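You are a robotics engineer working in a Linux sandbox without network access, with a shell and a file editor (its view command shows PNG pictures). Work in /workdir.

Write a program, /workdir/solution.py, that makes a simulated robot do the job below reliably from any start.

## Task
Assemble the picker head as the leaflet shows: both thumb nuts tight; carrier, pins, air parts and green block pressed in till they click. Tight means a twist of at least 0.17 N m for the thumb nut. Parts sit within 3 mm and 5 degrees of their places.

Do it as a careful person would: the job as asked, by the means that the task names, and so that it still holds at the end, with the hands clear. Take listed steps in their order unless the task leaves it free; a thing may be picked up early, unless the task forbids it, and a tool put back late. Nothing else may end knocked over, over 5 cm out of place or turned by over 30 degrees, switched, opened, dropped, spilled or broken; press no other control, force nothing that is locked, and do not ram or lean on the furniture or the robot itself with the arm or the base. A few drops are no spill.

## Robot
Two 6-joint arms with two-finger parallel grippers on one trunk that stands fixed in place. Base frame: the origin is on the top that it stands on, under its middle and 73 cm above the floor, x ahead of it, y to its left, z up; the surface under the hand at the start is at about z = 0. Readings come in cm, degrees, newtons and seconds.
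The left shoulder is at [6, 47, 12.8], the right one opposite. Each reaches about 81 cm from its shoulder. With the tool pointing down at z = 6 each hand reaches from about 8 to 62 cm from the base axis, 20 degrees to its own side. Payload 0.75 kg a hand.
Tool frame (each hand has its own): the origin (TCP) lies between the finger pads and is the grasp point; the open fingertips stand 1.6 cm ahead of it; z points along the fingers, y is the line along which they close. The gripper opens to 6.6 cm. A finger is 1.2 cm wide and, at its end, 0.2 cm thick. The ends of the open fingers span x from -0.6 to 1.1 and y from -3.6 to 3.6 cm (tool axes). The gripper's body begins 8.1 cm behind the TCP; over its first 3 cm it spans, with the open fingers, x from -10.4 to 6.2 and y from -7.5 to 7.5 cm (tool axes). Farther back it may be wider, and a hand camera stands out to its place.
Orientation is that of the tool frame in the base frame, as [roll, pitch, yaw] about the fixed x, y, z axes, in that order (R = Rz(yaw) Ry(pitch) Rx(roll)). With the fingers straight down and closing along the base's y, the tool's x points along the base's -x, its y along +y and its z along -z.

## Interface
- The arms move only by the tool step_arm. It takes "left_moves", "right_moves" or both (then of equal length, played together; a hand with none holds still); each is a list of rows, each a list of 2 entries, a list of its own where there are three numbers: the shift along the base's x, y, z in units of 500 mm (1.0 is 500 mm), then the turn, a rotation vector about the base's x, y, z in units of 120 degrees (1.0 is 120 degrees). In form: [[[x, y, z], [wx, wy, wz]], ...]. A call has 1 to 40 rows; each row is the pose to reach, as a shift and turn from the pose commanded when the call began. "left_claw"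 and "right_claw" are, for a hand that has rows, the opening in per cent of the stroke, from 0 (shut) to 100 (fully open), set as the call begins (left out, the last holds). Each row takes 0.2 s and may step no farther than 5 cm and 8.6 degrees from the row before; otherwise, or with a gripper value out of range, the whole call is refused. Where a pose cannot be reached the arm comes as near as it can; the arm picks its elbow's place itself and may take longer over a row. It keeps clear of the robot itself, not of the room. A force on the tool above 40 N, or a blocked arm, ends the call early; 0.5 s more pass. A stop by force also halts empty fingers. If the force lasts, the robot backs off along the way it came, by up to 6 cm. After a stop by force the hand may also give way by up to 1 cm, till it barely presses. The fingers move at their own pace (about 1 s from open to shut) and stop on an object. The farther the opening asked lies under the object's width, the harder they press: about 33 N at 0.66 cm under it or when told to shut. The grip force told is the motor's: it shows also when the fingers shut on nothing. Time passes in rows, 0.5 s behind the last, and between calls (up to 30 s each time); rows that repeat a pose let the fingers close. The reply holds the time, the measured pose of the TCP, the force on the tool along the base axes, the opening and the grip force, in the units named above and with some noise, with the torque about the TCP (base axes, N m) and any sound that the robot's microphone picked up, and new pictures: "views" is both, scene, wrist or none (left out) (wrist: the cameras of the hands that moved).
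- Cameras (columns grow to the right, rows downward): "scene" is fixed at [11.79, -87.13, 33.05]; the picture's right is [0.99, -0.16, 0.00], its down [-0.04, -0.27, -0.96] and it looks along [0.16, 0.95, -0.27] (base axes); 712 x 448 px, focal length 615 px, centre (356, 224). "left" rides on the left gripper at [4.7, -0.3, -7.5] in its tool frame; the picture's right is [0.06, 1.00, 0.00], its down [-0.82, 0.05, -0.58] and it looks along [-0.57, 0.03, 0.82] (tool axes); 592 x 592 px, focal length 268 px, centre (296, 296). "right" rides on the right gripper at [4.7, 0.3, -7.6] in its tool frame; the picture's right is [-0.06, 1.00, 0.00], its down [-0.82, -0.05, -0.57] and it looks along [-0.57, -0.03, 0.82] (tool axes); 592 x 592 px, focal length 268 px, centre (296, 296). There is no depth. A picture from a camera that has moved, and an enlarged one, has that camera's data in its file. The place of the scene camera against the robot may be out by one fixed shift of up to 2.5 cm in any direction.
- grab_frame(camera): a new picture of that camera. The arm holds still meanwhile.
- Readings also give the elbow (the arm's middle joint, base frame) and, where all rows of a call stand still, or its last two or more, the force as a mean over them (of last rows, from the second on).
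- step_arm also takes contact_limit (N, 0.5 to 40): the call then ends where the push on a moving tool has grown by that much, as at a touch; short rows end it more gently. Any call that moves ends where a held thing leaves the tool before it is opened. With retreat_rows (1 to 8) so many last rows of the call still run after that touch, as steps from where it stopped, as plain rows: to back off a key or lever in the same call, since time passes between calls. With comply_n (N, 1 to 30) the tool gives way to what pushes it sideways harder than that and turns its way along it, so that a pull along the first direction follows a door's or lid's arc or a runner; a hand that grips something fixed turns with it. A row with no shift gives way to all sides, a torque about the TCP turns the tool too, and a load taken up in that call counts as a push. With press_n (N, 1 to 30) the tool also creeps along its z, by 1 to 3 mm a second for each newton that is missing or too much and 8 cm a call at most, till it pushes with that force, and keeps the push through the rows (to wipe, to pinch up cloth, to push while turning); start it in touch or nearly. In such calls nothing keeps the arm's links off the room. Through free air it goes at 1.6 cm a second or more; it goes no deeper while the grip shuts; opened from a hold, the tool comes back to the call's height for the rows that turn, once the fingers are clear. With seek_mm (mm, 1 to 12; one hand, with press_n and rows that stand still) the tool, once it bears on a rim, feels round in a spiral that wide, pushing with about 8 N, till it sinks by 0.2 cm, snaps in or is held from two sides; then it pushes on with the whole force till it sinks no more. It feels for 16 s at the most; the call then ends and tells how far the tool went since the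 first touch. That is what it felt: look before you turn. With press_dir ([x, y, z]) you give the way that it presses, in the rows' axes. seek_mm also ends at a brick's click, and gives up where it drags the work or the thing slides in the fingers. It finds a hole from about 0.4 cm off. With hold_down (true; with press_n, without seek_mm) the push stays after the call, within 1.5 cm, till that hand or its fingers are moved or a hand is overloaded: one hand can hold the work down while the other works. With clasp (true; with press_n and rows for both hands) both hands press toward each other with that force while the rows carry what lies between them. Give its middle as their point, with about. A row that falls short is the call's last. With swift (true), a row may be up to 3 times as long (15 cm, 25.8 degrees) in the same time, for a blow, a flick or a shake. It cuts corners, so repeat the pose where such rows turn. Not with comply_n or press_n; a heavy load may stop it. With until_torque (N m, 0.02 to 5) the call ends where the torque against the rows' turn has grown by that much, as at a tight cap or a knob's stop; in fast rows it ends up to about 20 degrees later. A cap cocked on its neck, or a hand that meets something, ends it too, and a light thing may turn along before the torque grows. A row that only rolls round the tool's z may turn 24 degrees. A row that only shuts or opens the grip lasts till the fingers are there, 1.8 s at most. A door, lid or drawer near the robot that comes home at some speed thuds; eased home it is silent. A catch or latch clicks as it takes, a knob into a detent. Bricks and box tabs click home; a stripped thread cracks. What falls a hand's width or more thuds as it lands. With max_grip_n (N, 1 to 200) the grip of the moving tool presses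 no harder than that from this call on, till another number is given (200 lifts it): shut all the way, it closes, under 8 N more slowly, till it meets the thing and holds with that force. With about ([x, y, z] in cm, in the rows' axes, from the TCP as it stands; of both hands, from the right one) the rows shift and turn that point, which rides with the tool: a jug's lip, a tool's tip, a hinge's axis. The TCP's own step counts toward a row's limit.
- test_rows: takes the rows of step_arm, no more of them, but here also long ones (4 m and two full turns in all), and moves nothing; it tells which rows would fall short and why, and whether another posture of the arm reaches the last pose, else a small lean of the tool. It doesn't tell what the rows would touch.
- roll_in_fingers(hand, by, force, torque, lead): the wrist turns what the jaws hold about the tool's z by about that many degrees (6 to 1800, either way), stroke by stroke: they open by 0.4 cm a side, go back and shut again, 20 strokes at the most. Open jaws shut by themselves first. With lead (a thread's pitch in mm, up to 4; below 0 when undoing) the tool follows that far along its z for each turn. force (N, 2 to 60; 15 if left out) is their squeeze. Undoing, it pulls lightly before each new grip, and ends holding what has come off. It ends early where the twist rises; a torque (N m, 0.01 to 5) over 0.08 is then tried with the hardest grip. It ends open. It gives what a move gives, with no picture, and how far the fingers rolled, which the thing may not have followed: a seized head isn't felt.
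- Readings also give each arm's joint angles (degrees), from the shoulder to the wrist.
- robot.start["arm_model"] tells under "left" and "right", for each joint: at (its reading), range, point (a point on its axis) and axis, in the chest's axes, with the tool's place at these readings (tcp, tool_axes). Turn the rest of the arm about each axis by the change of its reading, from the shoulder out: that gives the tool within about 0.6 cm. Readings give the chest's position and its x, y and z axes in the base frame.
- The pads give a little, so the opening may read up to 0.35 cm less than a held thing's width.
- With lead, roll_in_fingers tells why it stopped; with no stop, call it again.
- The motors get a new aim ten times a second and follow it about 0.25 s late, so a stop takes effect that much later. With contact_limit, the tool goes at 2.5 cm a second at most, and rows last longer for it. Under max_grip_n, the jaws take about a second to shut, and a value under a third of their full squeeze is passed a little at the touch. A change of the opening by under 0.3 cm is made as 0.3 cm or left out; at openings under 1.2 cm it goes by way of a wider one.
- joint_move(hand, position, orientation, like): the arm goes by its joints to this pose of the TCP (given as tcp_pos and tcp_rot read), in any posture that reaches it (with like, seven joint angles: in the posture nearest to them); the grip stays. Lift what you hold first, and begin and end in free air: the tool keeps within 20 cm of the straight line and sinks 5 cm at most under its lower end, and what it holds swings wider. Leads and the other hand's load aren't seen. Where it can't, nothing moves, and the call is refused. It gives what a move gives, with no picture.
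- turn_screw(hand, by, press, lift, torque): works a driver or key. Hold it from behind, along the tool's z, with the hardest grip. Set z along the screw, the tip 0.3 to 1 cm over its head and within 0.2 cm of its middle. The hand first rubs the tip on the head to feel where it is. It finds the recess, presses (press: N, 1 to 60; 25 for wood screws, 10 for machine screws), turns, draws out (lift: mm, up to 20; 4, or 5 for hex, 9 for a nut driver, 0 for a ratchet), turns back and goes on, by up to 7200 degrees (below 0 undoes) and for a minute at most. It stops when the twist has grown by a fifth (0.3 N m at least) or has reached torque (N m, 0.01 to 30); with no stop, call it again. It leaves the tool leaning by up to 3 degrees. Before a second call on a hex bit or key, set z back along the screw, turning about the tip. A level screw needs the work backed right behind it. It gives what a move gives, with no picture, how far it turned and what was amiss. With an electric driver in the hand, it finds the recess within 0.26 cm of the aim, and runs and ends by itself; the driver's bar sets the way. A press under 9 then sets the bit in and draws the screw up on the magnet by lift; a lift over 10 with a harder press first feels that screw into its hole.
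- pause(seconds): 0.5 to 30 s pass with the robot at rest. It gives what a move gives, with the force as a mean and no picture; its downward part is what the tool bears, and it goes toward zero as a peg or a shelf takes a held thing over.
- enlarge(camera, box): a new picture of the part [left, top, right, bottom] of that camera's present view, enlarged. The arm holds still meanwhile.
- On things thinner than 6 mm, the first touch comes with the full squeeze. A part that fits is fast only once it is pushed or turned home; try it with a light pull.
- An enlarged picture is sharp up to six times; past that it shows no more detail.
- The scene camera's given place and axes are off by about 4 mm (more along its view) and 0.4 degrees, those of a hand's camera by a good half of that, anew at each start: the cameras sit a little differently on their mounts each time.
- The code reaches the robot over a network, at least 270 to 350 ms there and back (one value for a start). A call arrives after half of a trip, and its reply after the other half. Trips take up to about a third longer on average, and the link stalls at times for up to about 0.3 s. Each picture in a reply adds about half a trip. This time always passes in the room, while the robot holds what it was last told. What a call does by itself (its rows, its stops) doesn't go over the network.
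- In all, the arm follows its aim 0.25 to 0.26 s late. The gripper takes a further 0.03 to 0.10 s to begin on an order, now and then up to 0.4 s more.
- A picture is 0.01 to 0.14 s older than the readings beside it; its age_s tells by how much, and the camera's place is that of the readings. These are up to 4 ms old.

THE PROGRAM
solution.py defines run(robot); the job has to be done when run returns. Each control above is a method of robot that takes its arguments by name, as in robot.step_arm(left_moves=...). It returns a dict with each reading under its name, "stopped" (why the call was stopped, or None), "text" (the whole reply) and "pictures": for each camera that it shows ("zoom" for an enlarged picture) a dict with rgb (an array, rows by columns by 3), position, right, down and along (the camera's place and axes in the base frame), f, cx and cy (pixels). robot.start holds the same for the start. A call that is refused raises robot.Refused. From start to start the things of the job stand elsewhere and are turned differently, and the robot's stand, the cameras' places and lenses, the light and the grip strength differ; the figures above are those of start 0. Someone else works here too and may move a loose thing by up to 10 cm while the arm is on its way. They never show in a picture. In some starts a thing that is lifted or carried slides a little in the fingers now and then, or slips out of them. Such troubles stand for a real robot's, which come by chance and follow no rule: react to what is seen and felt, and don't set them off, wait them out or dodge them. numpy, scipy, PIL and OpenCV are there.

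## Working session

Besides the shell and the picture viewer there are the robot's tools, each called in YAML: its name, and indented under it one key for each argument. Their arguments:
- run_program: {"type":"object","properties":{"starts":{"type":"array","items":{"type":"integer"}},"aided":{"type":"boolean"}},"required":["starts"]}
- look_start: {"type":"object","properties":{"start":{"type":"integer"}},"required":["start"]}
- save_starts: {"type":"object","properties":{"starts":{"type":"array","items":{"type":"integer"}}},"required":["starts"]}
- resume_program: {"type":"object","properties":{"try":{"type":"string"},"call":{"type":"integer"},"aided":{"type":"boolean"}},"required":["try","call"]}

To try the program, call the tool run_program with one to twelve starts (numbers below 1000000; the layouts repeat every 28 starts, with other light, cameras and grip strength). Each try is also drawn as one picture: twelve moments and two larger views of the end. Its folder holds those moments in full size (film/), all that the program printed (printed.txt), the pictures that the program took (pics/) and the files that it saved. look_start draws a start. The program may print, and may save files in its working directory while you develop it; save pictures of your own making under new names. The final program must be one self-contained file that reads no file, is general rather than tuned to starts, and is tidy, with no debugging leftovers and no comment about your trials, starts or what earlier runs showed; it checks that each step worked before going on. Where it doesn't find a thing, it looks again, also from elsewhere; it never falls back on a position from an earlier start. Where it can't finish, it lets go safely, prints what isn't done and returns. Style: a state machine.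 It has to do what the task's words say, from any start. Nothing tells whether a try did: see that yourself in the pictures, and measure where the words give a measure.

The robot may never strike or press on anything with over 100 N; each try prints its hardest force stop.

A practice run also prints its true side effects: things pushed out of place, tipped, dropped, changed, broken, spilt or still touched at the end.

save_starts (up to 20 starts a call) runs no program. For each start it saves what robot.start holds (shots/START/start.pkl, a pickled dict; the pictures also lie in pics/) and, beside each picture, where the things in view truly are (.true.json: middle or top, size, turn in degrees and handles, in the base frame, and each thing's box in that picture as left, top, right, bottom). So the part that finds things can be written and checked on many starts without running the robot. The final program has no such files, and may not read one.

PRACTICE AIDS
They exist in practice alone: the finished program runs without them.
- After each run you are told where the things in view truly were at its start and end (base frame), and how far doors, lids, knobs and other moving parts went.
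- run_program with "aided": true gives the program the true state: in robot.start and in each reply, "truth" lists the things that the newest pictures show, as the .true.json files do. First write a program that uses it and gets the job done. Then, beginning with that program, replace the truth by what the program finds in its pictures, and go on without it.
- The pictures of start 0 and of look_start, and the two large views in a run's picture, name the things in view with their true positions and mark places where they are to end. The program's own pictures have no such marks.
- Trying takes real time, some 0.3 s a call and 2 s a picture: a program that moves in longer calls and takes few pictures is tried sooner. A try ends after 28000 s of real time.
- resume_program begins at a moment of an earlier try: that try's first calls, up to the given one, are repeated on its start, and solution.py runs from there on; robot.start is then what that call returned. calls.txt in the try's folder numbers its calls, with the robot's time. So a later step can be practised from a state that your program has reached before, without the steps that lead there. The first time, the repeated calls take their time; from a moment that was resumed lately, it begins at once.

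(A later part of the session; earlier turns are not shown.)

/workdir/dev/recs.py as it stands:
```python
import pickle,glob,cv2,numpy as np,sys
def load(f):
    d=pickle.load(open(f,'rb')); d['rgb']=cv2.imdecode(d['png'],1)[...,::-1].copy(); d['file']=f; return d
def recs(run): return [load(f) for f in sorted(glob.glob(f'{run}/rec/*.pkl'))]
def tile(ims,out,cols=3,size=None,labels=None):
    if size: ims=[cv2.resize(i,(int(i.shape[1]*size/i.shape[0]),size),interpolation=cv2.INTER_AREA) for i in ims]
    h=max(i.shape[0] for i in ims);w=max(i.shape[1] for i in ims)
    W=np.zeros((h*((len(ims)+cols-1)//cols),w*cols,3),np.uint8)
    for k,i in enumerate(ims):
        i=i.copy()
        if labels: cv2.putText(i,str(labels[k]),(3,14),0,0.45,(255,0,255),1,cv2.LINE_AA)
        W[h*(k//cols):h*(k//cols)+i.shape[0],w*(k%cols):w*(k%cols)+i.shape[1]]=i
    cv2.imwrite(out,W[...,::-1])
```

```bash
cd /workdir; cat src/h_job.py; cat dev/dbg.py dev/x4.py dev/go.sh dev/lg.sh dev/x7.py dev/ed.py dev/build.py
```

```text
# ----------------------------------------------------------------------------
# The job, as a state machine.
# ----------------------------------------------------------------------------

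PITCH, NUT_OPENING = 0.1, 3.4


class Seat:
    """Where a part belongs: its foot's place on the bench, or on the part in another seat, its host.

    entry: how far over its seat the part first meets a hole or stud; drop: how far over it the part is let go;
    tilt: a lean of the tool (degrees) that makes mounting it awkward; fastening: None, "click" or "screw".
    """

    def __init__(self, kind, x, y, foot, entry, drop=0.0, tilt=45, fastening=None, host=None):
        self.kind, self.place, self.host = kind, pose((x, y, foot + kind.height / 2)), host
        self.entry, self.drop, self.tilt, self.fastening = entry, drop, tilt, fastening
        self.part = None

    @property
    def pose(self):
        if self.host is None:
            return self.place
        return nearest_twin(self.host.kind, self.host.part.pose, self.host.pose) @ inv(self.host.pose) @ self.place

    def mouth(self):
        return self.pose[:3, 3] + EZ * (self.entry - self.kind.height / 2)

    def miss(self, t):
        """How far a part at pose t is from this seat, as a twist."""
        return twist_between(nearest_twin(self.kind, self.pose, t), t)


def leaflet_seats():
    """The seats, in the leaflet's order."""
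    seats = [Seat(SILENCER, PORT[0], -PORT[1], FLANGE_TOP - 0.92, 0.92, fastening="click"),
             Seat(FITTING, *PORT, FLANGE_TOP - 0.92, 0.92, fastening="click"),
             Seat(TERMINAL, POCKET[0], -POCKET[1], FLANGE_TOP - 0.9, 0.9, fastening="click"),
             Seat(READER, *POCKET, FLANGE_TOP - 1.2, 1.2),
             Seat(INSULATOR, 0, 0, FLANGE_TOP, 7.5, 0.5, 25),
             Seat(CYLINDER, 0, 0, 3.4, 6.7, 0, 25),
             Seat(SPRING, 0, 0, 4.2, 3.8, 3.1),
             Seat(PISTON, 0, 0, 6.4, 1.6),
             Seat(END_PLATE, 0, 0, 8.0, 3.8, 0.4, 25)]
    seats += [Seat(NUT, 0, side * STUD_Y, 8.8, 1.3, 0.6, 12, "screw") for side in (-1, 1)]
    seats.append(Seat(CARRIER, 0, 0, 10.9, 0.9, 0, 25, "click"))
    return seats + [Seat(PIN, x * PIN_SPACING, y * PIN_SPACING, 12.3, 0.9, 0, 35, "click", seats[-1])
                    for x, y in ((1, 1), (1, -1), (-1, 1), (-1, -1))]


class Job:
    """Each state is a method that returns the next state."""

    def __init__(self, robot):
        self.world = World(robot)
        self.seats = leaflet_seats()
        self.seat = self.part = self.leg = self.arm = self.in_hand = None
        self.banned, self.set_downs, self.looks = [], 0, 0

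    def run(self, state):
        while state:
            state = state()

    # Moves that the states share

    def travel(self, arm, target, **options):
        """Takes an arm to a pose by a clear path, after parking the other one."""
        if self.arm not in (None, arm):
            self.park(self.arm)
        self.arm = arm
        self.travel_alone(arm, target, **options)

    def travel_alone(self, arm, target, **options):
        goal = arm.posture(target)
        held = self.part if self.in_hand is not None else None
        path = None if goal is None else clear_path(self.world, arm, goal, held, self.in_hand)
        if path is None:
            raise Trouble("no clear path")
        reply = arm.follow(path, **options)
        if reply["stopped"]:
            raise Trouble(reply["stopped"])

    def park(self, arm):
        self.travel_alone(arm, arm.stand @ pose((26, 47 * arm.side, 22), tool_down(0)))

    def slide(self, target, pace=1.0, **options):
        """Moves the working arm along a straight line."""
        path = self.arm.line(target, pace)
        if path is None:
            raise Trouble("out of reach")
        return self.arm.follow(path, pace, **options)

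    def settle(self, target, level=0.1, upright=0.2, tries=4):
        """Brings the working arm to a pose in free air, within these distances."""
        for _ in range(tries):
            miss = twist_between(self.arm.tool(), target)
            if norm(miss[:2]) < level and abs(miss[2]) < upright and norm(miss[3:]) < 0.02:
                return
            reply = self.slide(target)
            if reply["stopped"]:
                raise Trouble(reply["stopped"])

    def rise(self, height):
        """Lifts the working arm straight up, as far as it reaches."""
        for share in (1, 0.7, 0.4, 0.2):
            if self.arm.line(lifted(self.arm.tool(), share * height)):
                return self.slide(lifted(self.arm.tool(), share * height), 1.2)

    # States

    def start(self):
        world = self.world
        left, right = world.arms
        self.park(left)
        self.travel(right, pose((28, -8, 27), tool_down(20)))
        if not world.find_bench(right):
            raise Trouble("the flange is not to be seen")
        for arm in (right, left):
            for distance, opening in ((24, 2.0), (20, STROKE)):
                self.travel(*next(viewpoints(world, [arm], np.array([-6, 8 * arm.side, 1]), distance, [arm.camera()[:3, :3] @ SIGHT])))
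                arm.grip(opening)
                world.calibrate_mount(arm)
                world.look(arm, np.array([-6, 8 * arm.side, 1]))
        return self.survey

    def choose(self):
        """Takes up the next seat that is empty, and the part for it."""
        self.seat = next((seat for seat in self.seats if seat.part is None), None)
        if self.seat is None:
            return self.finish
        self.part = next(p for p in self.world.parts if p.kind is self.seat.kind and not p.mounted)
        self.banned, self.set_downs, self.looks = [], 0, 0
        return self.plan

    def plan(self):
        self.leg = Planner(self.world, self.part, self.seat, 2.0 + self.set_downs, self.banned).first_leg()
        if self.leg is None:
            raise Trouble("no grip takes it to its seat")
        if self.looks and self.arm is self.leg.arm:
            change = twist_between(self.arm.tool(), lifted(self.leg.pick, HOVER))
            if (norm(change[:3]) < 2.5 and norm(change[3:]) < 0.35) or self.looks > 3:
                return self.grasp
        return self.approach

    def approach(self):
        """Hovers over the part and looks at it closely."""
        part, arm, kind = self.part, self.leg.arm, self.part.kind
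        self.travel(arm, lifted(self.leg.pick, HOVER))
        views = self.world.look(arm, part.pose[:3, 3], 2 * kind.radius + 4)
        part.views = part.views[-1:] + views[-1:]
        score, t = recognise(self.world, kind, part.views, part.pose[:3, 3], 1.5, [part.pose], [part])
        part.put(t)
        self.looks += 1
        return self.plan

    def grasp(self):
        leg, arm, kind = self.leg, self.leg.arm, self.part.kind
        arm.grip(leg.opening)
        self.settle(lifted(leg.pick, 2.0), 0.15, 0.5)
        self.settle(lifted(leg.pick, 0.7), 0.15, 0.3, 2)
        self.settle(leg.pick, 0.15, 0.12, 3)
        arm.grip(0, 3)
        if abs(arm.opening - leg.width + 0.1) > 0.4:
            raise Trouble("the fingers missed it")
        self.in_hand = self.squeezed(kind, inv(arm.tool()) @ self.part.pose)
        arm.weight = kind.weight
        self.rise(4)
        return self.carry

    @staticmethod
    def squeezed(kind, t):
        """A part's pose in the tool's frame once the pads have squared and centred it."""
        closing = unit(cross(t[:3, 2], cross(EY, t[:3, 2])))
        if kind.fold:
            closing = max((sign * t[:3, axis] for axis in (0, 1) for sign in (1, -1)), key=lambda v: v[1])
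        grip = t[:3, 3] + t[:3, 2] * ((FINGERTIP / 2 - t[:3, 3]) @ t[:3, 2])
        return twisted(t, np.r_[0, -grip[1], 0, rotvec(swing(closing, EY))], grip)

    def tool_for(self, end, height=0.0):
        """The tool's pose that holds the part this far over a pose."""
        return lifted(nearest_twin(self.part.kind, end, self.leg.place @ self.in_hand), height) @ inv(self.in_hand)

    def carry(self):
        arm, seat = self.arm, self.seat
        if not self.leg.final:
            self.travel(arm, lifted(self.leg.place, 3))
            return self.set_down
        over = self.tool_for(seat.pose, seat.entry + 1.2)
        stage = raised(arm, over, over[2, 3] + 1.6)
        self.travel(arm, arm.tool(stage[0]) if stage else over)
        self.look_at_held(seat.mouth())
        return self.align

    def look_at_held(self, point):
        arm, part = self.arm, self.part
        part.put(arm.tool() @ self.in_hand)
        middle = (point + part.pose[:3, 3]) / 2
        views = self.world.look(arm, middle, 2 * part.kind.radius + 4)
        score, self.in_hand = fit_held(arm, part.kind, self.in_hand, views[-1:], self.world.solids([part]))
        part.put(arm.tool() @ self.in_hand)
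        if self.leg.final and self.seat.host:
            self.refit_host(views)
        return score

    def refit_host(self, views):
        """Corrects the place and the heading of the part that bears the seat."""
        host = self.seat.host.part
        fit = fit_shape(host.kind.shape, host.pose, views[-1:], spread((0.08, 0.08, 0.02), (0.3, 0.3, 2)),
                        self.world.solids([host]), (6, 4, 2.5, 1.5))
        if fit.score > 0.4:
            host.put(fit.pose)

    def set_down(self):
        arm, kind, leg = self.arm, self.part.kind, self.leg
        self.look_at_held(leg.end[:3, 3])
        planned = leg.place @ self.in_hand
        up = max((sign * up for up in kind.rests for sign in ((1,) if abs(up[2]) > 0.9 else (1, -1))),
                 key=lambda v: planned[2, :3] @ v)
        if not kind.fold and abs(leg.end[2, 2]) < 0.5:
            up = unit(planned[2, :3] * (1, 1, 0))
        end = self.world.lowered(kind, pose(leg.end[:3, 3], swing(planned[:3, :3] @ up, EZ) @ planned[:3, :3]))
        target = end @ inv(self.in_hand)
        self.settle(lifted(target, 0.8), 0.3, 0.3, 2)
        self.settle(lifted(target, -0.05), 0.3, 0.1, 2)
        self.let_go()
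        self.set_downs, self.looks = self.set_downs + 1, 0
        return self.plan

    def let_go(self):
        arm, part = self.arm, self.part
        part.put(self.seat.pose if self.in_hand is None else arm.tool() @ self.in_hand)
        part.views, self.in_hand, arm.weight = [], None, 0.0
        arm.relax()
        arm.grip(min(self.leg.width + 0.7, STROKE), 2)
        self.rise(HOVER)

    def align(self):
        seat = self.seat
        for _ in range(3):
            self.settle(self.tool_for(seat.pose, seat.entry + 0.8), 0.2, 0.3, 2)
            before = self.tool_for(seat.pose)
            self.look_at_held(seat.mouth())
            change = twist_between(before, self.tool_for(seat.pose))
            if norm(change[:3]) < 0.15 and norm(change[3:]) < 0.03:
                break
        return self.insert

    def miss(self):
        """How far the held part is from its seat, as a twist."""
        return self.seat.miss(self.arm.tool() @ self.in_hand)

    def insert(self):
        seat = self.seat
        self.settle(self.tool_for(seat.pose, seat.entry + 0.35), 0.08, 0.2, 5)
        self.slide(self.tool_for(seat.pose, seat.entry - 0.5), 0.4, free=False)
        if seat.fastening == "click":
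            return self.press
        self.slide(self.tool_for(seat.pose, seat.drop - 0.1), 0.6, free=False)
        return self.screw if seat.fastening == "screw" else self.release

    def screw(self):
        """Runs the nut down stroke by stroke, till its twist rises."""
        arm, seat = self.arm, self.seat
        self.in_hand = None
        arm.grip(NUT_OPENING)
        stroke, height = screw_stroke(arm, seat.pose), seat.drop
        for _ in range(int(9 * 360 / (6 * len(stroke)))):
            self.regrip_nut(lifted(stroke, height))
            sunk = height - PITCH * np.arange(len(stroke)) * 6 / 360
            reply = arm.follow(arm.postures(lifted(stroke, sunk))[1:], free=False, until_torque=0.12)
            height = max(sunk[-1], 0.1)
            if (reply["stopped"] or arm.twist() > 0.17) and self.tighten(lifted(stroke, 0.1)):
                return self.release
        raise Trouble("it does not get tight")

    def regrip_nut(self, stroke):
        """Opens, turns back to the start of the stroke and shuts on the nut."""
        arm = self.arm
        arm.grip(NUT_OPENING)
        path = arm.postures(stroke)
        arm.follow(path[np.abs(path - arm.q).max(1).argmin()::-1])
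        self.settle(stroke[0], 0.13, 0.25, 3)
        arm.grip(0)

    def tighten(self, stroke):
        """Turns the nut on in small steps. Tells whether its twist has come well over what is asked."""
        arm, twists = self.arm, [0, 0]
        self.regrip_nut(stroke)
        for step in range(1, 15):
            q = arm.posture(blend(stroke[0], stroke[10], step / 15))
            arm.play([arm.aim_for(q, np.r_[np.zeros(5), 1])] * 2)
            twists.append(arm.twist())
            if np.mean(twists[-2:]) > 0.3 or (step > 3 and twists[-1] < 0.12) or arm.opening < 2.1:
                break
        return np.mean(sorted(twists)[-2:]) > 0.25

    def press(self):
        for force in range(4, 40, 4):
            reply = self.arm.push(self.seat.pose[:3, 3], force)
            if reply["stopped"] or "heard" in reply["text"] or self.arm.force[2] > 32:
                break
        self.arm.relax()
        return self.release

    def release(self):
        self.let_go()
        return self.verify

    def verify(self):
        part, seat = self.part, self.seat
        views = self.world.look(self.arm, seat.pose[:3, 3], 2 * part.kind.radius + 3)
        score, t = fit_seated(self.world, part, seat, views[-1:])
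        part.put(t if part.kind is CARRIER else nearest_twin(part.kind, seat.pose, part.pose))
        part.mounted, seat.part = True, part
        return self.choose

    def finish(self):
        return None


def run(robot):
    job = Job(robot)
    job.run(job.start)
import pickle,os,time,io,sys
np.set_printoptions(precision=2,suppress=True,linewidth=170)
NAMES={'air fitting':FITTING,'air silencer':SILENCER,'terminal block':TERMINAL,'code reader':READER,'insulating plate':INSULATOR,'cylinder block':CYLINDER,'return spring':SPRING,'brass piston':PISTON,'end plate':END_PLATE,'thumb nut':NUT,'pin carrier':CARRIER,'gripper pin':PIN}
class D: last={}; n=0; calls=0; clock=0; job=None; truth={}; verbose=True
def snap(view,items,tag,gamma=0.7):
    im=(255*(view.rgb/255.)**gamma).astype(np.uint8)
    cols=[(255,0,255),(0,255,255),(255,255,0),(255,60,60)]
    for k,(sh,t) in enumerate(items):
        for u,v in outline_of(sh,t,view,(),300)[1]:
            cv2.circle(im,(int(round(u*8)),int(round(v*8))),7,cols[k%4],-1,cv2.LINE_8,3)
    cv2.putText(im,'%d %s'%(D.calls,tag),(3,18),0,0.65,(255,0,255),2,cv2.LINE_AA)
    os.makedirs('dbg',exist_ok=True)
    cv2.imwrite('dbg/%04d_%03d_%s.jpg'%(D.calls,D.n,tag.split()[0]),im[...,::-1],[1,88]); D.n+=1
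def deg(t): return np.r_[t[:3],np.degrees(t[3:])]
def say(*a):
    with open('log.txt','a') as f: print('%4d %4.0fs'%(D.calls,D.clock),*a,file=f)
def desc(t): return '%s z%s x%s'%(t[:3,3],t[:3,2],t[:3,0])
class Spy:
    def __init__(s,robot): s._r=robot; s.start=robot.start; s.Refused=robot.Refused
    def __getattr__(s,name):
        def f(**k):
            r=getattr(s._r,name)(**k); D.calls+=1; D.clock=r.get('clock',D.clock); D.last=r
            for t in r.get('truth') or []: D.truth.setdefault(t['name'],[]).append((D.calls,t))
            extra=[l for l in r['text'].split('\n') if not l.startswith(('left','right','chest','clock','truth','picture')) and l.strip()]
            if r['stopped'] or (extra and name not in('grab_frame','enlarge')): say('   !',name,r['stopped'],'|',' / '.join(extra)[:400])
            return r
        return f
def _slim(v):
    d=dict(v.__dict__); d['_maps']={}; d.pop('smooth'); d['rgb']=cv2.imencode('.png',d['rgb'])[1]; return d
def _fat(v,d):
    v.__dict__.update(d); v.rgb=cv2.imdecode(d['rgb'],1); v.smooth=cv2.GaussianBlur(v.rgb.astype(np.float32),(0,0),0.7)
CLASSES={c.__name__:c for c in list(globals().values()) if isinstance(c,type) and c.__module__==View.__module__}
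def _make(name): return CLASSES[name].__new__(CLASSES[name])
class Pk(pickle.Pickler):
    def persistent_id(s,o):
        if isinstance(o,Kind): return ('kind',o.name)
        if isinstance(o,Spy): return ('robot',)
        if o is _make: return ('make',)
        if o is _fat: return ('fat',)
        if isinstance(o,Shape): return ('shape',[k for k,v in D.job.world.__dict__.items() if v is o][0])
    def reducer_override(s,o):
        if type(o).__name__ in CLASSES and type(o) is CLASSES[type(o).__name__]:
            if isinstance(o,View): return _make,('View',),_slim(o),None,None,_fat
            return _make,(type(o).__name__,),o.__dict__
        return NotImplemented
def load_job(path,robot=None):
    class Up(pickle.Unpickler):
        def persistent_load(s,p):
            if p[0]=='kind': return [k for k in NAMES.values() if k.name==p[1]][0]
            if p[0]=='shape': return globals()[p[1]+'_shape']()
            return {'robot':robot,'make':_make,'fat':_fat}[p[0]]
    job,state,D.calls=Up(open(path,'rb')).load(); D.job=job
    for a in job.world.arms:
        a.__dict__.setdefault('weight',0.0)
        if int(path.split('runs/')[1][:3])<31: q=a.angles_at(a.aim,a.q); a.aim=a.commanded(q,0*q); a.aim_doubt=3
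    return job,state
def save_job(job,state):
    os.makedirs('st',exist_ok=True); D.job=job
    Pk(open('st/%04d_%s.pkl'%(D.calls,state),'wb'),4).dump((job,state,D.calls))
def wrap(owner,name,after):
    f=getattr(owner,name) if not isinstance(owner,dict) else owner[name]
    def g(*a,**k):
        t=time.process_time(); r=f(*a,**k); after(r,time.process_time()-t,*a,**k); return r
    if isinstance(owner,dict): owner[name]=g
    else: setattr(owner,name,g)
def _rec(r,dt,world,kind,views,point,*a,**k):
    say('  recognise',kind.name,'%.2f'%r[0],desc(r[1]) if r[1] is not None else None,'cpu %.1f'%dt)
    if r[1] is not None: snap(views[-1],[(kind.shape,r[1])],'rec %.2f'%r[0])
def _held(r,dt,arm,kind,in_hand,views,*a):
    say('  held %.2f change'%r[0],deg(twist_between(in_hand,r[1])),'cpu %.1f'%dt)
    snap(views[-1],[(kind.shape,arm.tool()@r[1]),(D.job.world.bench,np.eye(4))],'held %.2f'%r[0])
def _leg(r,dt,p):
    if r: say('  leg',p.part.kind.name,r.arm.hand,'cost %.1f legs %d'%(p.total,len(p.chain)//2),'pick',desc(r.pick),'open %.1f'%r.opening,'place',desc(r.place),'costs',p.cost[p.chain],'cpu %.1f'%dt)
def _slide(r,dt,job,target,*a,**k):
    if D.verbose: say('   slide',target[:3,3],'err',deg(twist_between(target,job.arm.tool())),'F',job.arm.force.round(),true_of(job) if job.part else '')
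def _grip(r,dt,arm,*a,**k): say('   grip %.2f -> %.2f'%(a[0],arm.opening),r[arm.hand+'_gripper_force'])
_loc=World.localise
def _localise(s,arm,views,centre,*a):
    t=arm.tool(); f=_loc(s,arm,views,centre,*a)
    say('   localise %.2f n %d corr'%(f.score,f.count),deg(twist_between(t,arm.tool())))
    if f.score<0.5: snap(views[0],[(s.bench,np.eye(4))],'loc %.2f'%f.score)
    return f
World.localise=_localise
def _seated(r,dt,world,part,seat,views):
    say('  seated %.2f miss'%r[0],deg(seat.miss(r[1])),'cpu %.1f'%dt); snap(views[-1],[(part.kind.shape,r[1])],'seated %.2f'%r[0])
wrap(globals(),'fit_seated',_seated); wrap(Job,'refit_host',lambda r,dt,job,v:(say('    host',deg(job.seat.host.miss(job.seat.host.part.pose)),truth('pin carrier',D.off))))
wrap(globals(),'recognise',_rec); wrap(globals(),'fit_held',_held); wrap(Planner,'first_leg',_leg); wrap(Job,'slide',_slide); wrap(Arm,'grip',_grip)
STATES=[]
def _hook(name):
    f=getattr(Job,name)
    def g(s):
        say(name.upper(),s.seat.kind.name if s.seat else '')
        if name in SAVE: save_job(s,name)
        return f(s)
    g.__name__=name; setattr(Job,name,g)
SAVE=('survey','choose','grasp','align','insert','carry','set_down','secure','verify','finish','search','screw','press')
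def hook_states():
    for n in ('start','survey','choose','plan','approach','grasp','carry','set_down','align','insert','secure','press','screw','release','verify','search','recover','finish'):
        if getattr(Job,n,None): _hook(n)
def resume(robot,path):
    job,state=load_job(path,Spy(robot)); hook_states(); return job,getattr(job,state)
def run(robot):
    hook_states(); job=D.job=Job(Spy(robot)); job.run(job.start)
def truth(name,off=(32.5,9,0),near=None):
    ts=[t for t in D.last.get('truth') or [] if name in t['name']]
    return [(np.array(t['centre'])-off,t.get('tilt'),t.get('yaw')) for t in ts]
def true_of(job):
    n=[k for k,v in NAMES.items() if v is job.part.kind][0]; c=job.part.pose[:3,3] if job.in_hand is None else (job.arm.tool()@job.in_hand)[:3,3]
    ts=sorted(truth(n,D.off),key=lambda t:norm(t[0]-c))
    return ('TRUE-est %s tilt %s yaw %s'%(ts[0][0]-c,ts[0][1],ts[0][2])) if ts else ''
D.off=(32.5,9,0)
def _push(r,dt,arm,*a,**k): say('   push',a[1:],'miss',deg(D.job.miss()),'F',arm.force.round(1),'T',arm.torque,true_of(D.job))
wrap(Arm,'push',_push); wrap(Arm,'twist',lambda r,dt,arm: say('   twist %.2f'%r,'q6 %.0f'%np.degrees(arm.q[5]),arm.tool()[:3,3],'F',arm.force.round(),arm.opening,true_of(D.job)))
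wrap(Job,'look_at_held',lambda r,dt,job,*a: say('     miss',deg(job.miss()),true_of(job)))
wrap(Job,'verify',lambda r,dt,job,*a: say('     verify',true_of(job)))
def survey(self):
    w=self.world
    for t in self.truth0:
        if t['name'] in NAMES:
            k=NAMES[t['name']]; w.parts.append(Part(k,w.arms[0].stand@pose(t['centre'],turn(EZ,t['yaw']+90*(k.radius>5))@turn(EX,t['tilt']))))
            w.parts[-1].pose[:3,3]=np.array(t['centre'])-(32.5,9,0); w.parts[-1].put(w.parts[-1].pose)
    w.furniture['leaflet']=w.leaflet.solids[0].moved(pose((14.15,6.8,0),turn(EZ,-5.5)))
    for p in w.parts:
        if p.kind in (SILENCER,FITTING,TERMINAL,READER):
            arm,tool=next(viewpoints(w,w.arms[1:],p.pose[:3,3],17)); self.travel(arm,tool)
            p.views=w.look(arm,p.pose[:3,3],9)[-1:]
            p.put(recognise(w,p.kind,p.views,p.pose[:3,3],1.0,but=[p])[1])
    return self.choose
Job.survey=survey
def run(robot):
    hook_states(); job=D.job=Job(Spy(robot)); job.truth0=robot.start['truth']
    job.run(job.start)
_choose=Job.choose
def choose(self):
    r=_choose(self)
    return None if self.seat.kind is TERMINAL else r
Job.choose=choose
#!/bin/bash
# usage: go.sh snapshot stop-expression [extra file]
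cd /workdir; f=$(ls runs/$1); echo "SNAP='/workdir/$f'; STOP=lambda job,state: $2" > dev/_cfg.py
python dev/build.py dev/dbg.py dev/_cfg.py dev/x5.py $3
#!/bin/bash
# usage: lg.sh [from-call] [grep -v pattern] [dir]
d=${3:-$(ls -d /workdir/runs/* | tail -1)}
awk -v c=${1:-0} '$1>=c' $d/log.txt | grep -v -E "${2:-xxxx}" | sed -E 's/ +/ /g; s/\[ /[/g; s/ \]/]/g' | cut -c1-220
_rs=resume
def resume(robot,path):
    job,st=_rs(robot,path); c=job.seats[11].part; c.put(shifted(c.pose,EZ*0.2)); return job,st
def sub(f,a,b,n=1):
    f='/workdir/'+f if not f.startswith('/') else f
    s=open(f).read(); assert s.count(a)>=1,(f,a); open(f,'w').write(s.replace(a,b) if n==0 else s.replace(a,b,n))
def between(f,a,b,new):
    f='/workdir/'+f
    s=open(f).read(); i=s.index(a); j=s.index(b,i+1) if b else len(s); open(f,'w').write(s[:i]+new+s[j:])
import glob,sys
src=''
for f in sorted(glob.glob('/workdir/src/[a-z]_*.py')): src+=open(f).read()+'\n'
src=src.rstrip('\n')+'\n'
for f in sys.argv[1:]: src+='\n\n'+open(f).read()
open('/workdir/solution.py','w').write(src)
compile(src,'solution.py','exec'); print(len(src.split('\n')),'lines')
```

```bash
cd /workdir; cat dev/x5.py; cat dev/sheet.py; ls runs | tail -8; dev/lg.sh 526 "slide|localise" runs/034_start1 | head -50; echo; dev/lg.sh 561 "localise" runs/035_start1 | head -90
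```

```text
import sys
def run(robot):
    job,state=resume(robot,SNAP)
    fresh=leaflet_seats()
    for a,b in zip(job.seats,fresh):
        p=a.part; a.__dict__.pop('pose',0); a.__dict__.update(b.__dict__); a.part=p; a.host=b.host and job.seats[fresh.index(b.host)]
    D.last=robot.start
    while state:
        state=state()
        if state and STOP(job,state.__name__): save_job(job,state.__name__); break
import sys,glob,cv2
sys.path.insert(0,'/workdir/dev')
from recs import tile
fs=[]
cols=int(sys.argv[1]); size=int(sys.argv[2])
for a in sys.argv[3:]: fs+=sorted(glob.glob(a))
tile([cv2.imread(f)[...,::-1] for f in fs],'/workdir/pics/a.png',cols,size)
print(len(fs))
028_start1
029_start1
030_start1
031_start1
032_start1
033_start1
034_start1
035_start1
 526 1331s seated 0.86 miss [0.04 -0. -0.11 -0.04 0.95 0.] cpu 0.2
 526 1331s verify TRUE-est [0. 0. -0.] tilt 0 yaw 139.0
 526 1331s CHOOSE thumb nut
 526 1331s PLAN pin carrier
 526 1331s leg pin carrier right cost 1.4 legs 1 pick [-6.49 -22.52 3.2] z[-0.35 -0.16 -0.92] x[-0.84 -0.39 0.38] open 5.9 place [0. -0.67 12.95] z[0. 0.38 -0.92] x[0. 0.92 0.38] costs [0.34 1.08] cpu 0.0
 526 1331s APPROACH pin carrier
 530 1341s recognise pin carrier 0.85 [-7.13 -22.84 1.83] z[0.04 0.02 1.] x[0.43 -0.9 0.01] cpu 0.7
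 530 1341s PLAN pin carrier
 530 1341s leg pin carrier right cost 1.4 legs 1 pick [-7.69 -23.1 3.06] z[0.31 0.14 -0.94] x[0.85 0.4 0.34] open 5.9 place [0. -0.67 12.95] z[0. 0.38 -0.92] x[0. 0.92 0.38] costs [0.32 1.08] cpu 0.0
 530 1341s APPROACH pin carrier
 533 1350s recognise pin carrier 0.81 [-7.15 -22.88 1.88] z[0.05 0.05 1.] x[0.43 -0.9 0.03] cpu 1.7
 533 1350s PLAN pin carrier
 533 1350s leg pin carrier right cost 1.2 legs 1 pick [-7.69 -23.1 3.13] z[0.3 0.11 -0.95] x[0.85 0.42 0.32] open 5.9 place [0. -0.67 12.95] z[0. 0.38 -0.92] x[0. 0.92 0.38] costs [0.12 1.07] cpu 0.0
 533 1350s GRASP pin carrier
 534 1354s grip 5.90 -> 5.91 0.1
 538 1362s grip 0.00 -> 4.35 33.3
 539 1365s CARRY pin carrier
 543 1377s held 0.79 change [0.05 -0. 0.03 1.08 4.25 0.9] cpu 0.3
 543 1377s miss [-0.03 0.03 4.13 4.4 0.95 -0.42] TRUE-est [-0.07 -0.03 0.12] tilt 4 yaw 0.0
 543 1377s ALIGN pin carrier
 546 1381s held 0.78 change [0. 0. -0.02 0.31 -0.4 -0.19] cpu 0.3
 546 1381s miss [0.11 -0.03 1.51 -0.52 0.56 -0.03] TRUE-est [-0.01 0.03 0.04] tilt 1 yaw 0.0
 546 1381s INSERT pin carrier
 549 1388s PRESS pin carrier
 550 1390s push (4,) miss [-0.05 -0.11 0.72 0.09 0.13 -0.27] F [12.7 22.4 6.2] T [-0.12 0.1 0.03] TRUE-est [-0.05 0.01 0.23] tilt 0 yaw 0.0
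 551 1392s push (8,) miss [-0.16 -0.24 0.71 0.18 0.03 -0.07] F [7.4 15. 6.3] T [0.37 -0.27 -0.07] TRUE-est [-0.04 0.04 0.24] tilt 0 yaw 0.0
 552 1393s push (12,) miss [-0.16 -0.31 0.68 0.38 -0.06 -0.07] F [11.9 22.4 11.9] T [-0.04 0.12 -0.02] TRUE-est [-0.04 0.01 0.27] tilt 0 yaw 0.0
 553 1395s push (16,) miss [-0.17 -0.34 0.66 0.47 -0.25 0.18] F [7.8 14.8 12.5] T [0.25 -0.03 0.03] TRUE-est [-0.03 0.04 0.29] tilt 1 yaw 1.0
 554 1397s push (20,) miss [-0.23 -0.4 0.51 0.67 -0.34 0.2] F [3.2 7.9 10.9] T [0.66 -0.44 -0.17] TRUE-est [0.03 -0. 0.24] tilt 1 yaw 1.0
 555 1398s ! step_arm None | heard: snap
 555 1398s push (24,) miss [-0.24 -0.4 0.11 0.66 -0.44 0.3] F [9.1 18. 18.1] T [0.05 0.04 0.03] TRUE-est [0.04 0. 0.24] tilt 1 yaw 1.0
 556 1400s RELEASE pin carrier
 558 1403s grip 5.10 -> 5.05 0.2
 559 1406s VERIFY pin carrier
 561 1406s seated 0.83 miss [0.05 0.09 0.12 -4.85 0.78 -0.17] cpu 0.2
 561 1406s verify TRUE-est [-0.05 0.01 0.23] tilt 3 yaw 0.0

 561 0s CHOOSE pin carrier
 561 0s PLAN pin
 561 0s leg pin left cost 0.8 legs 1 pick [5.93 -16.88 4.24] z[0.19 -0.33 -0.92] x[-0.46 0.8 -0.38] open 2.6 place [1.31 1.47 15.08] z[0.09 0.29 -0.95] x[-0.25 -0.92 -0.3] costs [0.44 0.35] cpu 0.0
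 561 0s APPROACH pin
 565 1423s recognise pin 0.86 [6.03 -16.87 3.88] z[0. 0.01 1.] x[0.04 -1. 0.01] cpu 0.7
 565 1423s PLAN pin
 565 1423s leg pin left cost 0.8 legs 1 pick [5.96 -16.75 4.52] z[0.2 -0.34 -0.92] x[-0.5 0.77 -0.39] open 2.6 place [1.31 1.47 15.08] z[0.09 0.29 -0.95] x[-0.25 -0.92 -0.3] costs [0.43 0.35] cpu 0.0
 565 1423s APPROACH pin
 568 1429s recognise pin 0.88 [6.01 -17.04 3.54] z[0. 0.01 1.] x[0.05 -1. 0.01] cpu 1.3
 568 1429s PLAN pin
 568 1429s leg pin left cost 0.6 legs 1 pick [5.94 -16.92 4.17] z[0.21 -0.33 -0.92] x[-0.5 0.77 -0.39] open 2.6 place [1.31 1.47 15.08] z[0.09 0.29 -0.95] x[-0.25 -0.92 -0.3] costs [0.28 0.35] cpu 0.0
 568 1429s GRASP pin
 569 1433s grip 2.60 -> 2.59 0.1
 570 1436s slide [5.94 -16.92 6.17] err [0.06 -0.19 0.13 0.73 -1.53 -3.48] F [-9. 14. -4.] TRUE-est [-0.01 0.04 0.06] tilt 0 yaw -90.0
 571 1438s slide [5.94 -16.92 6.17] err [0.18 -0.11 0.42 0.21 -1.17 -1.82] F [1. -0. -0.] TRUE-est [-0.01 0.04 0.06] tilt 0 yaw -90.0
 572 1440s slide [5.94 -16.92 6.17] err [0.13 -0.08 0.42 0.18 -0.97 -1.4] F [2. -3. 0.] TRUE-est [-0.01 0.04 0.06] tilt 0 yaw -90.0
 573 1442s slide [5.94 -16.92 6.17] err [-0.02 0.05 -0.21 0.56 -0.13 -0.89] F [0. 1. -2.] TRUE-est [-0.01 0.04 0.06] tilt 0 yaw -90.0
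 574 1444s slide [5.94 -16.92 4.87] err [-0.09 0.15 -0.08 0.55 -0.12 -0.78] F [-1. 2. -0.] TRUE-est [-0.01 0.04 0.06] tilt 0 yaw -90.0
 575 1446s slide [5.94 -16.92 4.87] err [0.03 0.05 -0. 0.29 -0.29 -0.38] F [-3. 4. -2.] TRUE-est [-0.01 0.04 0.06] tilt 0 yaw -90.0
 576 1448s slide [5.94 -16.92 4.17] err [0.01 -0.09 0.15 -0.34 -0.27 -0.39] F [1. -2. -1.] TRUE-est [-0.01 0.04 0.06] tilt 0 yaw -90.0
 577 1450s slide [5.94 -16.92 4.17] err [0.02 -0.09 0.04 -0.18 -0.15 -0.28] F [7. -13. 1.] TRUE-est [-0.01 0.04 0.06] tilt 0 yaw -90.0
 578 1452s grip 0.00 -> 0.97 33.8
 579 1454s slide [5.99 -16.95 8.21] err [0.07 -0.11 0.07 -0.03 -0.29 -0.27] F [12. -18. 2.] TRUE-est [-0. 0.03 -0.01] tilt 0 yaw -91.0
 579 1454s CARRY pin
 582 1462s held 0.88 change [-0.05 0.01 -0.11 -4.26 1.86 -10.1] cpu 0.2
 582 1462s host [-0.01 0.08 0.01 -4.45 0.88 -0.97] [(array([0. , 0.1, 12.1]), 2, -1.0)]
 582 1462s miss [0.12 -0.08 4. -2.6 0.33 0.02] TRUE-est [-0.02 -0.02 -0.03] tilt 6 yaw 41.0
 582 1462s ALIGN pin
 583 1466s slide [1.29 1.45 16.69] err [0.24 0.09 -0.03 0.28 0.07 0.22] F [2. -3. 0.] TRUE-est [-0.04 0.01 -0.11] tilt 3 yaw 42.0
 584 1468s slide [1.29 1.45 16.69] err [-0.04 0.08 0.19 -0.3 -0.16 -0.14] F [4. -7. 2.] TRUE-est [0.04 0.02 -0.12] tilt 4 yaw 42.0
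 586 1468s held 0.87 change [0.03 -0. -0.03 -1. -0.93 -2.01] cpu 0.3
 586 1468s host [-0.02 0.1 0. -3.7 1.05 -1.08] [(array([0. , 0.1, 12.1]), 2, -1.0)]
 586 1468s miss [-0.05 0.04 1.87 -0.09 -0.47 0.03] TRUE-est [0.05 0.07 -0.12] tilt 4 yaw 42.0
 586 1468s INSERT pin
 587 1471s slide [1.3 1.47 16.24] err [-0.08 0.07 -0.06 0.08 0.16 -0.23] F [-0. 0. -3.] TRUE-est [-0.02 0.04 -0.13] tilt 4 yaw 42.0
 588 1473s slide [1.3 1.47 16.24] err [-0.08 0.12 -0.25 0.42 0.27 -0.16] F [-1. -0. -1.] TRUE-est [-0.02 -0.01 -0.05] tilt 3 yaw 42.0
 589 1475s slide [1.3 1.47 16.24] err [-0.01 0.1 -0.14 0.27 0.11 -0.13] F [-1. 1. -3.] TRUE-est [0.01 0.01 -0.15] tilt 3 yaw 42.0
 590 1476s slide [1.3 1.47 16.24] err [0. 0.09 -0.1 0.25 0.02 -0.16] F [0. 1. -2.] TRUE-est [0. 0.02 -0.09] tilt 3 yaw 42.0
 591 1478s slide [1.3 1.47 16.24] err [0. 0.04 -0.04 0.05 0.07 -0.06] F [3. -4. 0.] TRUE-est [0. -0.03 -0.05] tilt 4 yaw 42.0
 592 1480s slide [1.3 1.47 15.39] err [0.06 0.08 0.37 0.1 -0.13 -0.26] F [8. -12. 8.] TRUE-est [0.04 0.03 -0.12] tilt 3 yaw 42.0
 592 1480s PRESS pin
 593 1482s push (4,) miss [0.17 0.23 0.57 0.19 -0.16 0.01] F [0.1 0.1 5.6] T [-0.34 -0.09 -0.06] TRUE-est [0.04 -0.02 -0.12] tilt 3 yaw 42.0
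 594 1484s push (8,) miss [0.24 0.3 0.45 0.41 -0.12 -0.] F [2.9 -4.9 11.8] T [0.27 0.06 0.05] TRUE-est [-0.03 0.02 -0.1] tilt 3 yaw 42.0
 595 1485s push (12,) miss [0.3 0.43 0.23 0.7 -0.19 -0.] F [6.7 -11. 20.5] T [0.15 0.21 0.07] TRUE-est [0. -0.02 -0.08] tilt 3 yaw 42.0
 596 1487s push (16,) miss [0.3 0.48 0.16 0.68 -0.21 0.] F [4.2 -4.6 21.6] T [0.03 0.11 -0.02] TRUE-est [0. 0.03 -0.11] tilt 3 yaw 42.0
 597 1488s push (20,) miss [0.36 0.55 0.04 0.87 -0.27 0.] F [3.4 -4.2 25.2] T [0.23 0.16 0.05] TRUE-est [-0.06 0.06 0.01] tilt 5 yaw 42.0
 598 1490s push (24,) miss [0.39 0.62 -0.39 1.31 -0.11 -0.02] F [2.5 -2.9 27.1] T [0.29 0. 0.08] TRUE-est [0.01 0.1 0.35] tilt 7 yaw 43.0
 599 1491s push (28,) miss [0.44 0.76 -0.51 1.52 -0.08 -0.02] F [5.4 -6.3 36.4] T [0.18 0.25 0.02] TRUE-est [0.06 0.15 0.27] tilt 10 yaw 43.0
 600 1493s RELEASE pin
 602 1496s grip 1.80 -> 1.78 0.2
 603 1499s slide [1.74 2.28 20.2] err [0.01 0.04 0. 0.26 0.1 0.1] F [-7. 9. -7.] TRUE-est [-0.39 -0.46 0.75] tilt 5 yaw 43.0
 603 1499s VERIFY pin
 605 1499s seated 0.88 miss [-0.01 0.19 0.57 -0.58 -1.28 0.09] cpu 0.1
 605 1499s verify TRUE-est [0. 0.31 0.36] tilt 5 yaw 43.0
 605 1499s CHOOSE pin
 605 1499s PLAN pin
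 605 1499s leg pin right cost 1.2 legs 1 pick [5.92 -20.28 4.21] z[0.13 0.48 -0.87] x[-0.23 -0.84 -0.5] open 2.6 place [1.18 -1.24 15.23] z[0.12 0.42 -0.9] x[-0.25 -0.86 -0.44] costs [0.45 0.77] cpu 0.0
 605 1499s APPROACH pin
 609 1511s recognise pin 0.90 [6.09 -19.7 3.28] z[0.02 0.04 1.] x[0.99 0.1 -0.02] cpu 0.7
 609 1511s PLAN pin
 609 1511s leg pin right cost 2.4 legs 1 pick [6.15 -19.8 3.92] z[-0.15 0.32 -0.93] x[0.32 -0.88 -0.36] open 2.6 place [1.2 -1.08 15.25] z[0.18 0.27 -0.95] x[-0.48 -0.81 -0.32] costs [1.23 1.21] cpu 0.5
 609 1511s APPROACH pin
 612 1516s recognise pin 0.86 [6.01 -19.96 3.54] z[0. -0. 1.] x[0.96 0.27 -0.] cpu 1.4
 612 1516s PLAN pin
 612 1516s leg pin right cost 1.1 legs 1 pick [6.08 -20.24 4.15] z[-0.13 0.48 -0.87] x[0.23 -0.83 -0.5] open 2.6 place [1.18 -1.24 15.23] z[0.12 0.42 -0.9] x[-0.25 -0.86 -0.44] costs [0.31 0.77] cpu 0.0
 612 1516s GRASP pin
 613 1520s grip 2.60 -> 2.54 0.0
 614 1523s slide [6.08 -20.24 6.15] err [-0.1 -0.05 -0.17 -0.12 0.25 0.02] F [-2. -0. -4.] TRUE-est [-0.01 -0.04 0.06] tilt 0 yaw -90.0
 615 1525s slide [6.08 -20.24 4.85] err [0.04 0.09 0.23 0.3 -0.07 -0.08] F [4. 2. 0.] TRUE-est [-0.01 -0.04 0.06] tilt 0 yaw -90.0
 616 1527s slide [6.08 -20.24 4.15] err [-0.01 -0.11 -0.01 0.03 -0.12 0.07] F [-4. -3. -3.] TRUE-est [-0.01 -0.04 0.06] tilt 0 yaw -90.0
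 617 1529s grip 0.00 -> 0.97 32.9
 618 1531s slide [6.08 -20.31 8.18] err [-0.02 0.01 0.03 -0.08 -0.08 -0.33] F [5. 4. -0.] TRUE-est [0.03 -0.04 0.03] tilt 1 yaw -90.0
 618 1531s CARRY pin
 621 1536s held 0.89 change [-0.09 -0. -0.07 0.26 3.73 0.37] cpu 0.2
 621 1536s host [-0.02 0.1 0. -3.7 1.05 -1.08] [(array([0. , 0.1, 12.2]), 12, 2.0)]
 621 1536s miss [0.17 -0.02 4.46 -2.92 0.87 -0.] TRUE-est [-0.03 -0.08 -0.06] tilt 3 yaw -122.0
 621 1536s ALIGN pin
 622 1540s slide [1.14 -1.38 16.84] err [-0.07 0.17 0.32 0.4 -0.38 -0.18] F [3. 5. 2.] TRUE-est [-0.09 -0.07 -0.03] tilt 1 yaw -122.0
 623 1541s slide [1.14 -1.38 16.84] err [-0.1 0.05 0.3 0.06 -0.1 -0.2] F [-1. -1. -1.] TRUE-est [-0.06 -0.04 -0.1] tilt 0 yaw -122.0
 625 1541s held 0.90 change [0.01 -0. 0.01 1.69 -1.17 2.14] cpu 0.2
 625 1541s host [-0.02 0.1 0. -3.7 1.05 -1.08] [(array([0. , 0.1, 12.2]), 11, 2.0)]
 625 1541s miss [-0.07 0.03 1.98 1.17 -0.69 0.02] TRUE-est [-0.09 -0.03 -0.09] tilt 0 yaw -122.0
 625 1541s INSERT pin
 626 1545s slide [1.14 -1.37 16.41] err [-0.07 -0.11 -0.01 0.12 0.09 0.16] F [5. 6. 1.] TRUE-est [-0.08 -0.09 -0.04] tilt 1 yaw -121.0
 627 1547s slide [1.14 -1.37 16.41] err [-0.15 -0.02 0.09 0.21 -0.04 -0.19] F [-0. -2. -2.] TRUE-est [-0.1 -0.07 -0.05] tilt 1 yaw -122.0
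 628 1549s slide [1.14 -1.37 16.41] err [-0.09 0.06 0.07 -0.17 0.09 -0.12] F [-6. -10. -6.] TRUE-est [-0.06 -0.05 -0.02] tilt 2 yaw -122.0
 629 1550s slide [1.14 -1.37 16.41] err [-0.11 0.12 0.21 0.14 0.08 -0.07] F [-1. -3. -2.] TRUE-est [-0.05 -0.11 -0.06] tilt 1 yaw -121.0
 630 1552s slide [1.14 -1.37 16.41] err [0.02 0.11 0.29 0.2 -0.03 -0.02] F [-1. -1. -1.] TRUE-est [-0.08 -0.11 -0.04] tilt 1 yaw -121.0
 631 1554s slide [1.14 -1.37 15.56] err [0.29 0.01 0.14 0.31 -0.33 -0.17] F [10. 15. 8.] TRUE-est [-0.05 -0.11 -0.05] tilt 1 yaw -122.0
 631 1554s PRESS pin
```

```bash
cd /workdir; ls pics | head -80; ls start0/pics; python - <<'E'
import json,glob
for f in sorted(glob.glob('shots/1/pics/*.true.json'))[:1]:
    print(open(f).read()[:5000])
E
```

```text
a.png
a1.png
a8.png
b.png
b1.png
b8.png
m0.png
m1.png
m2.png
parts_005_start1.png
parts_005_start8.png
000_left.json
000_left.png
000_right.json
000_right.png
000_scene.json
000_scene.png
{"time_s": 0.0, "things": [{"name": "insulating plate", "centre": [37.8, 30.5, 2.0], "size": [11.6, 5.2, 0.8], "yaw": -90.0, "tilt": 0, "foot_top_z": [1.6, 2.4], "box": [300, 162, 408, 214]}, {"name": "cylinder block", "centre": [21.0, 30.5, 3.1], "size": [11.6, 5.2, 4.6], "yaw": -90.0, "tilt": 0, "foot_top_z": [0.8, 5.4], "box": [308, 0, 469, 19]}, {"name": "return spring", "centre": [7.3, 3.4, 1.1], "size": [2.3, 2.3, 2.2], "yaw": 7.0, "tilt": 0, "foot_top_z": [0.0, 2.2]}, {"name": "brass piston", "centre": [18.1, 7.3, 3.5], "size": [2.4, 2.4, 5.4], "yaw": 90.0, "tilt": 0, "foot_top_z": [0.8, 6.2]}, {"name": "end plate", "centre": [29.4, 30.5, 2.0], "size": [11.6, 5.2, 0.8], "yaw": -90.0, "tilt": 0, "foot_top_z": [1.6, 2.4], "box": [303, 59, 434, 133]}, {"name": "code reader", "centre": [47.2, -19.6, 1.2], "size": [2.4, 3.0, 5.2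], "yaw": 3.0, "tilt": 90, "foot_top_z": [0.0, 2.4]}, {"name": "thumb nut", "centre": [13.1, 20.8, 0.8], "size": [2.5, 2.5, 1.6], "yaw": 100.0, "tilt": 0, "foot_top_z": [0.0, 1.6]}, {"name": "thumb nut", "centre": [16.5, -13.6, 1.6], "size": [2.5, 2.5, 1.6], "yaw": -24.0, "tilt": 0, "foot_top_z": [0.8, 2.4]}, {"name": "pin carrier", "centre": [25.4, -13.8, 2.0], "size": [4.4, 4.4, 2.3], "yaw": -65.0, "tilt": 0, "foot_top_z": [0.8, 3.1]}, {"name": "gripper pin", "centre": [38.5, -8.0, 3.6], "size": [1.1, 1.1, 4.5], "yaw": -90.0, "tilt": 0, "foot_top_z": [1.3, 5.8], "box": [0, 180, 10, 193]}, {"name": "gripper pin", "centre": [38.5, -11.0, 3.6], "size": [1.1, 1.1, 4.5], "yaw": -90.0, "tilt": 0, "foot_top_z": [1.3, 5.8]}, {"name": "gripper pin", "centre": [38.5, -14.0, 3.6], "size": [1.1, 1.1, 4.5], "yaw": -90.0, "tilt": 0, "foot_top_z": [1.3, 5.8]}, {"name": "gripper pin", "centre": [38.5, -17.0, 3.6], "size": [1.1, 1.1, 4.5], "yaw": -90.0, "tilt": 0, "foot_top_z": [1.3, 5.8]}, {"name": "air fitting", "centre": [22.1, -20.9, 1.5], "size": [1.6, 1.4, 3.5], "yaw": 137.0, "tilt": 90, "foot_top_z": [0.8, 2.2]}, {"name": "air silencer", "centre": [18.4, -21.6, 1.5], "size": [1.6, 1.4, 3.6], "yaw": -160.0, "tilt": 92, "foot_top_z": [0.6, 2.4]}, {"name": "terminal block", "centre": [14.3, -2.6, 1.1], "size": [1.5, 3.0, 3.1], "yaw": 180.0, "tilt": 76, "foot_top_z": [-0.3, 2.5]}]}
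```

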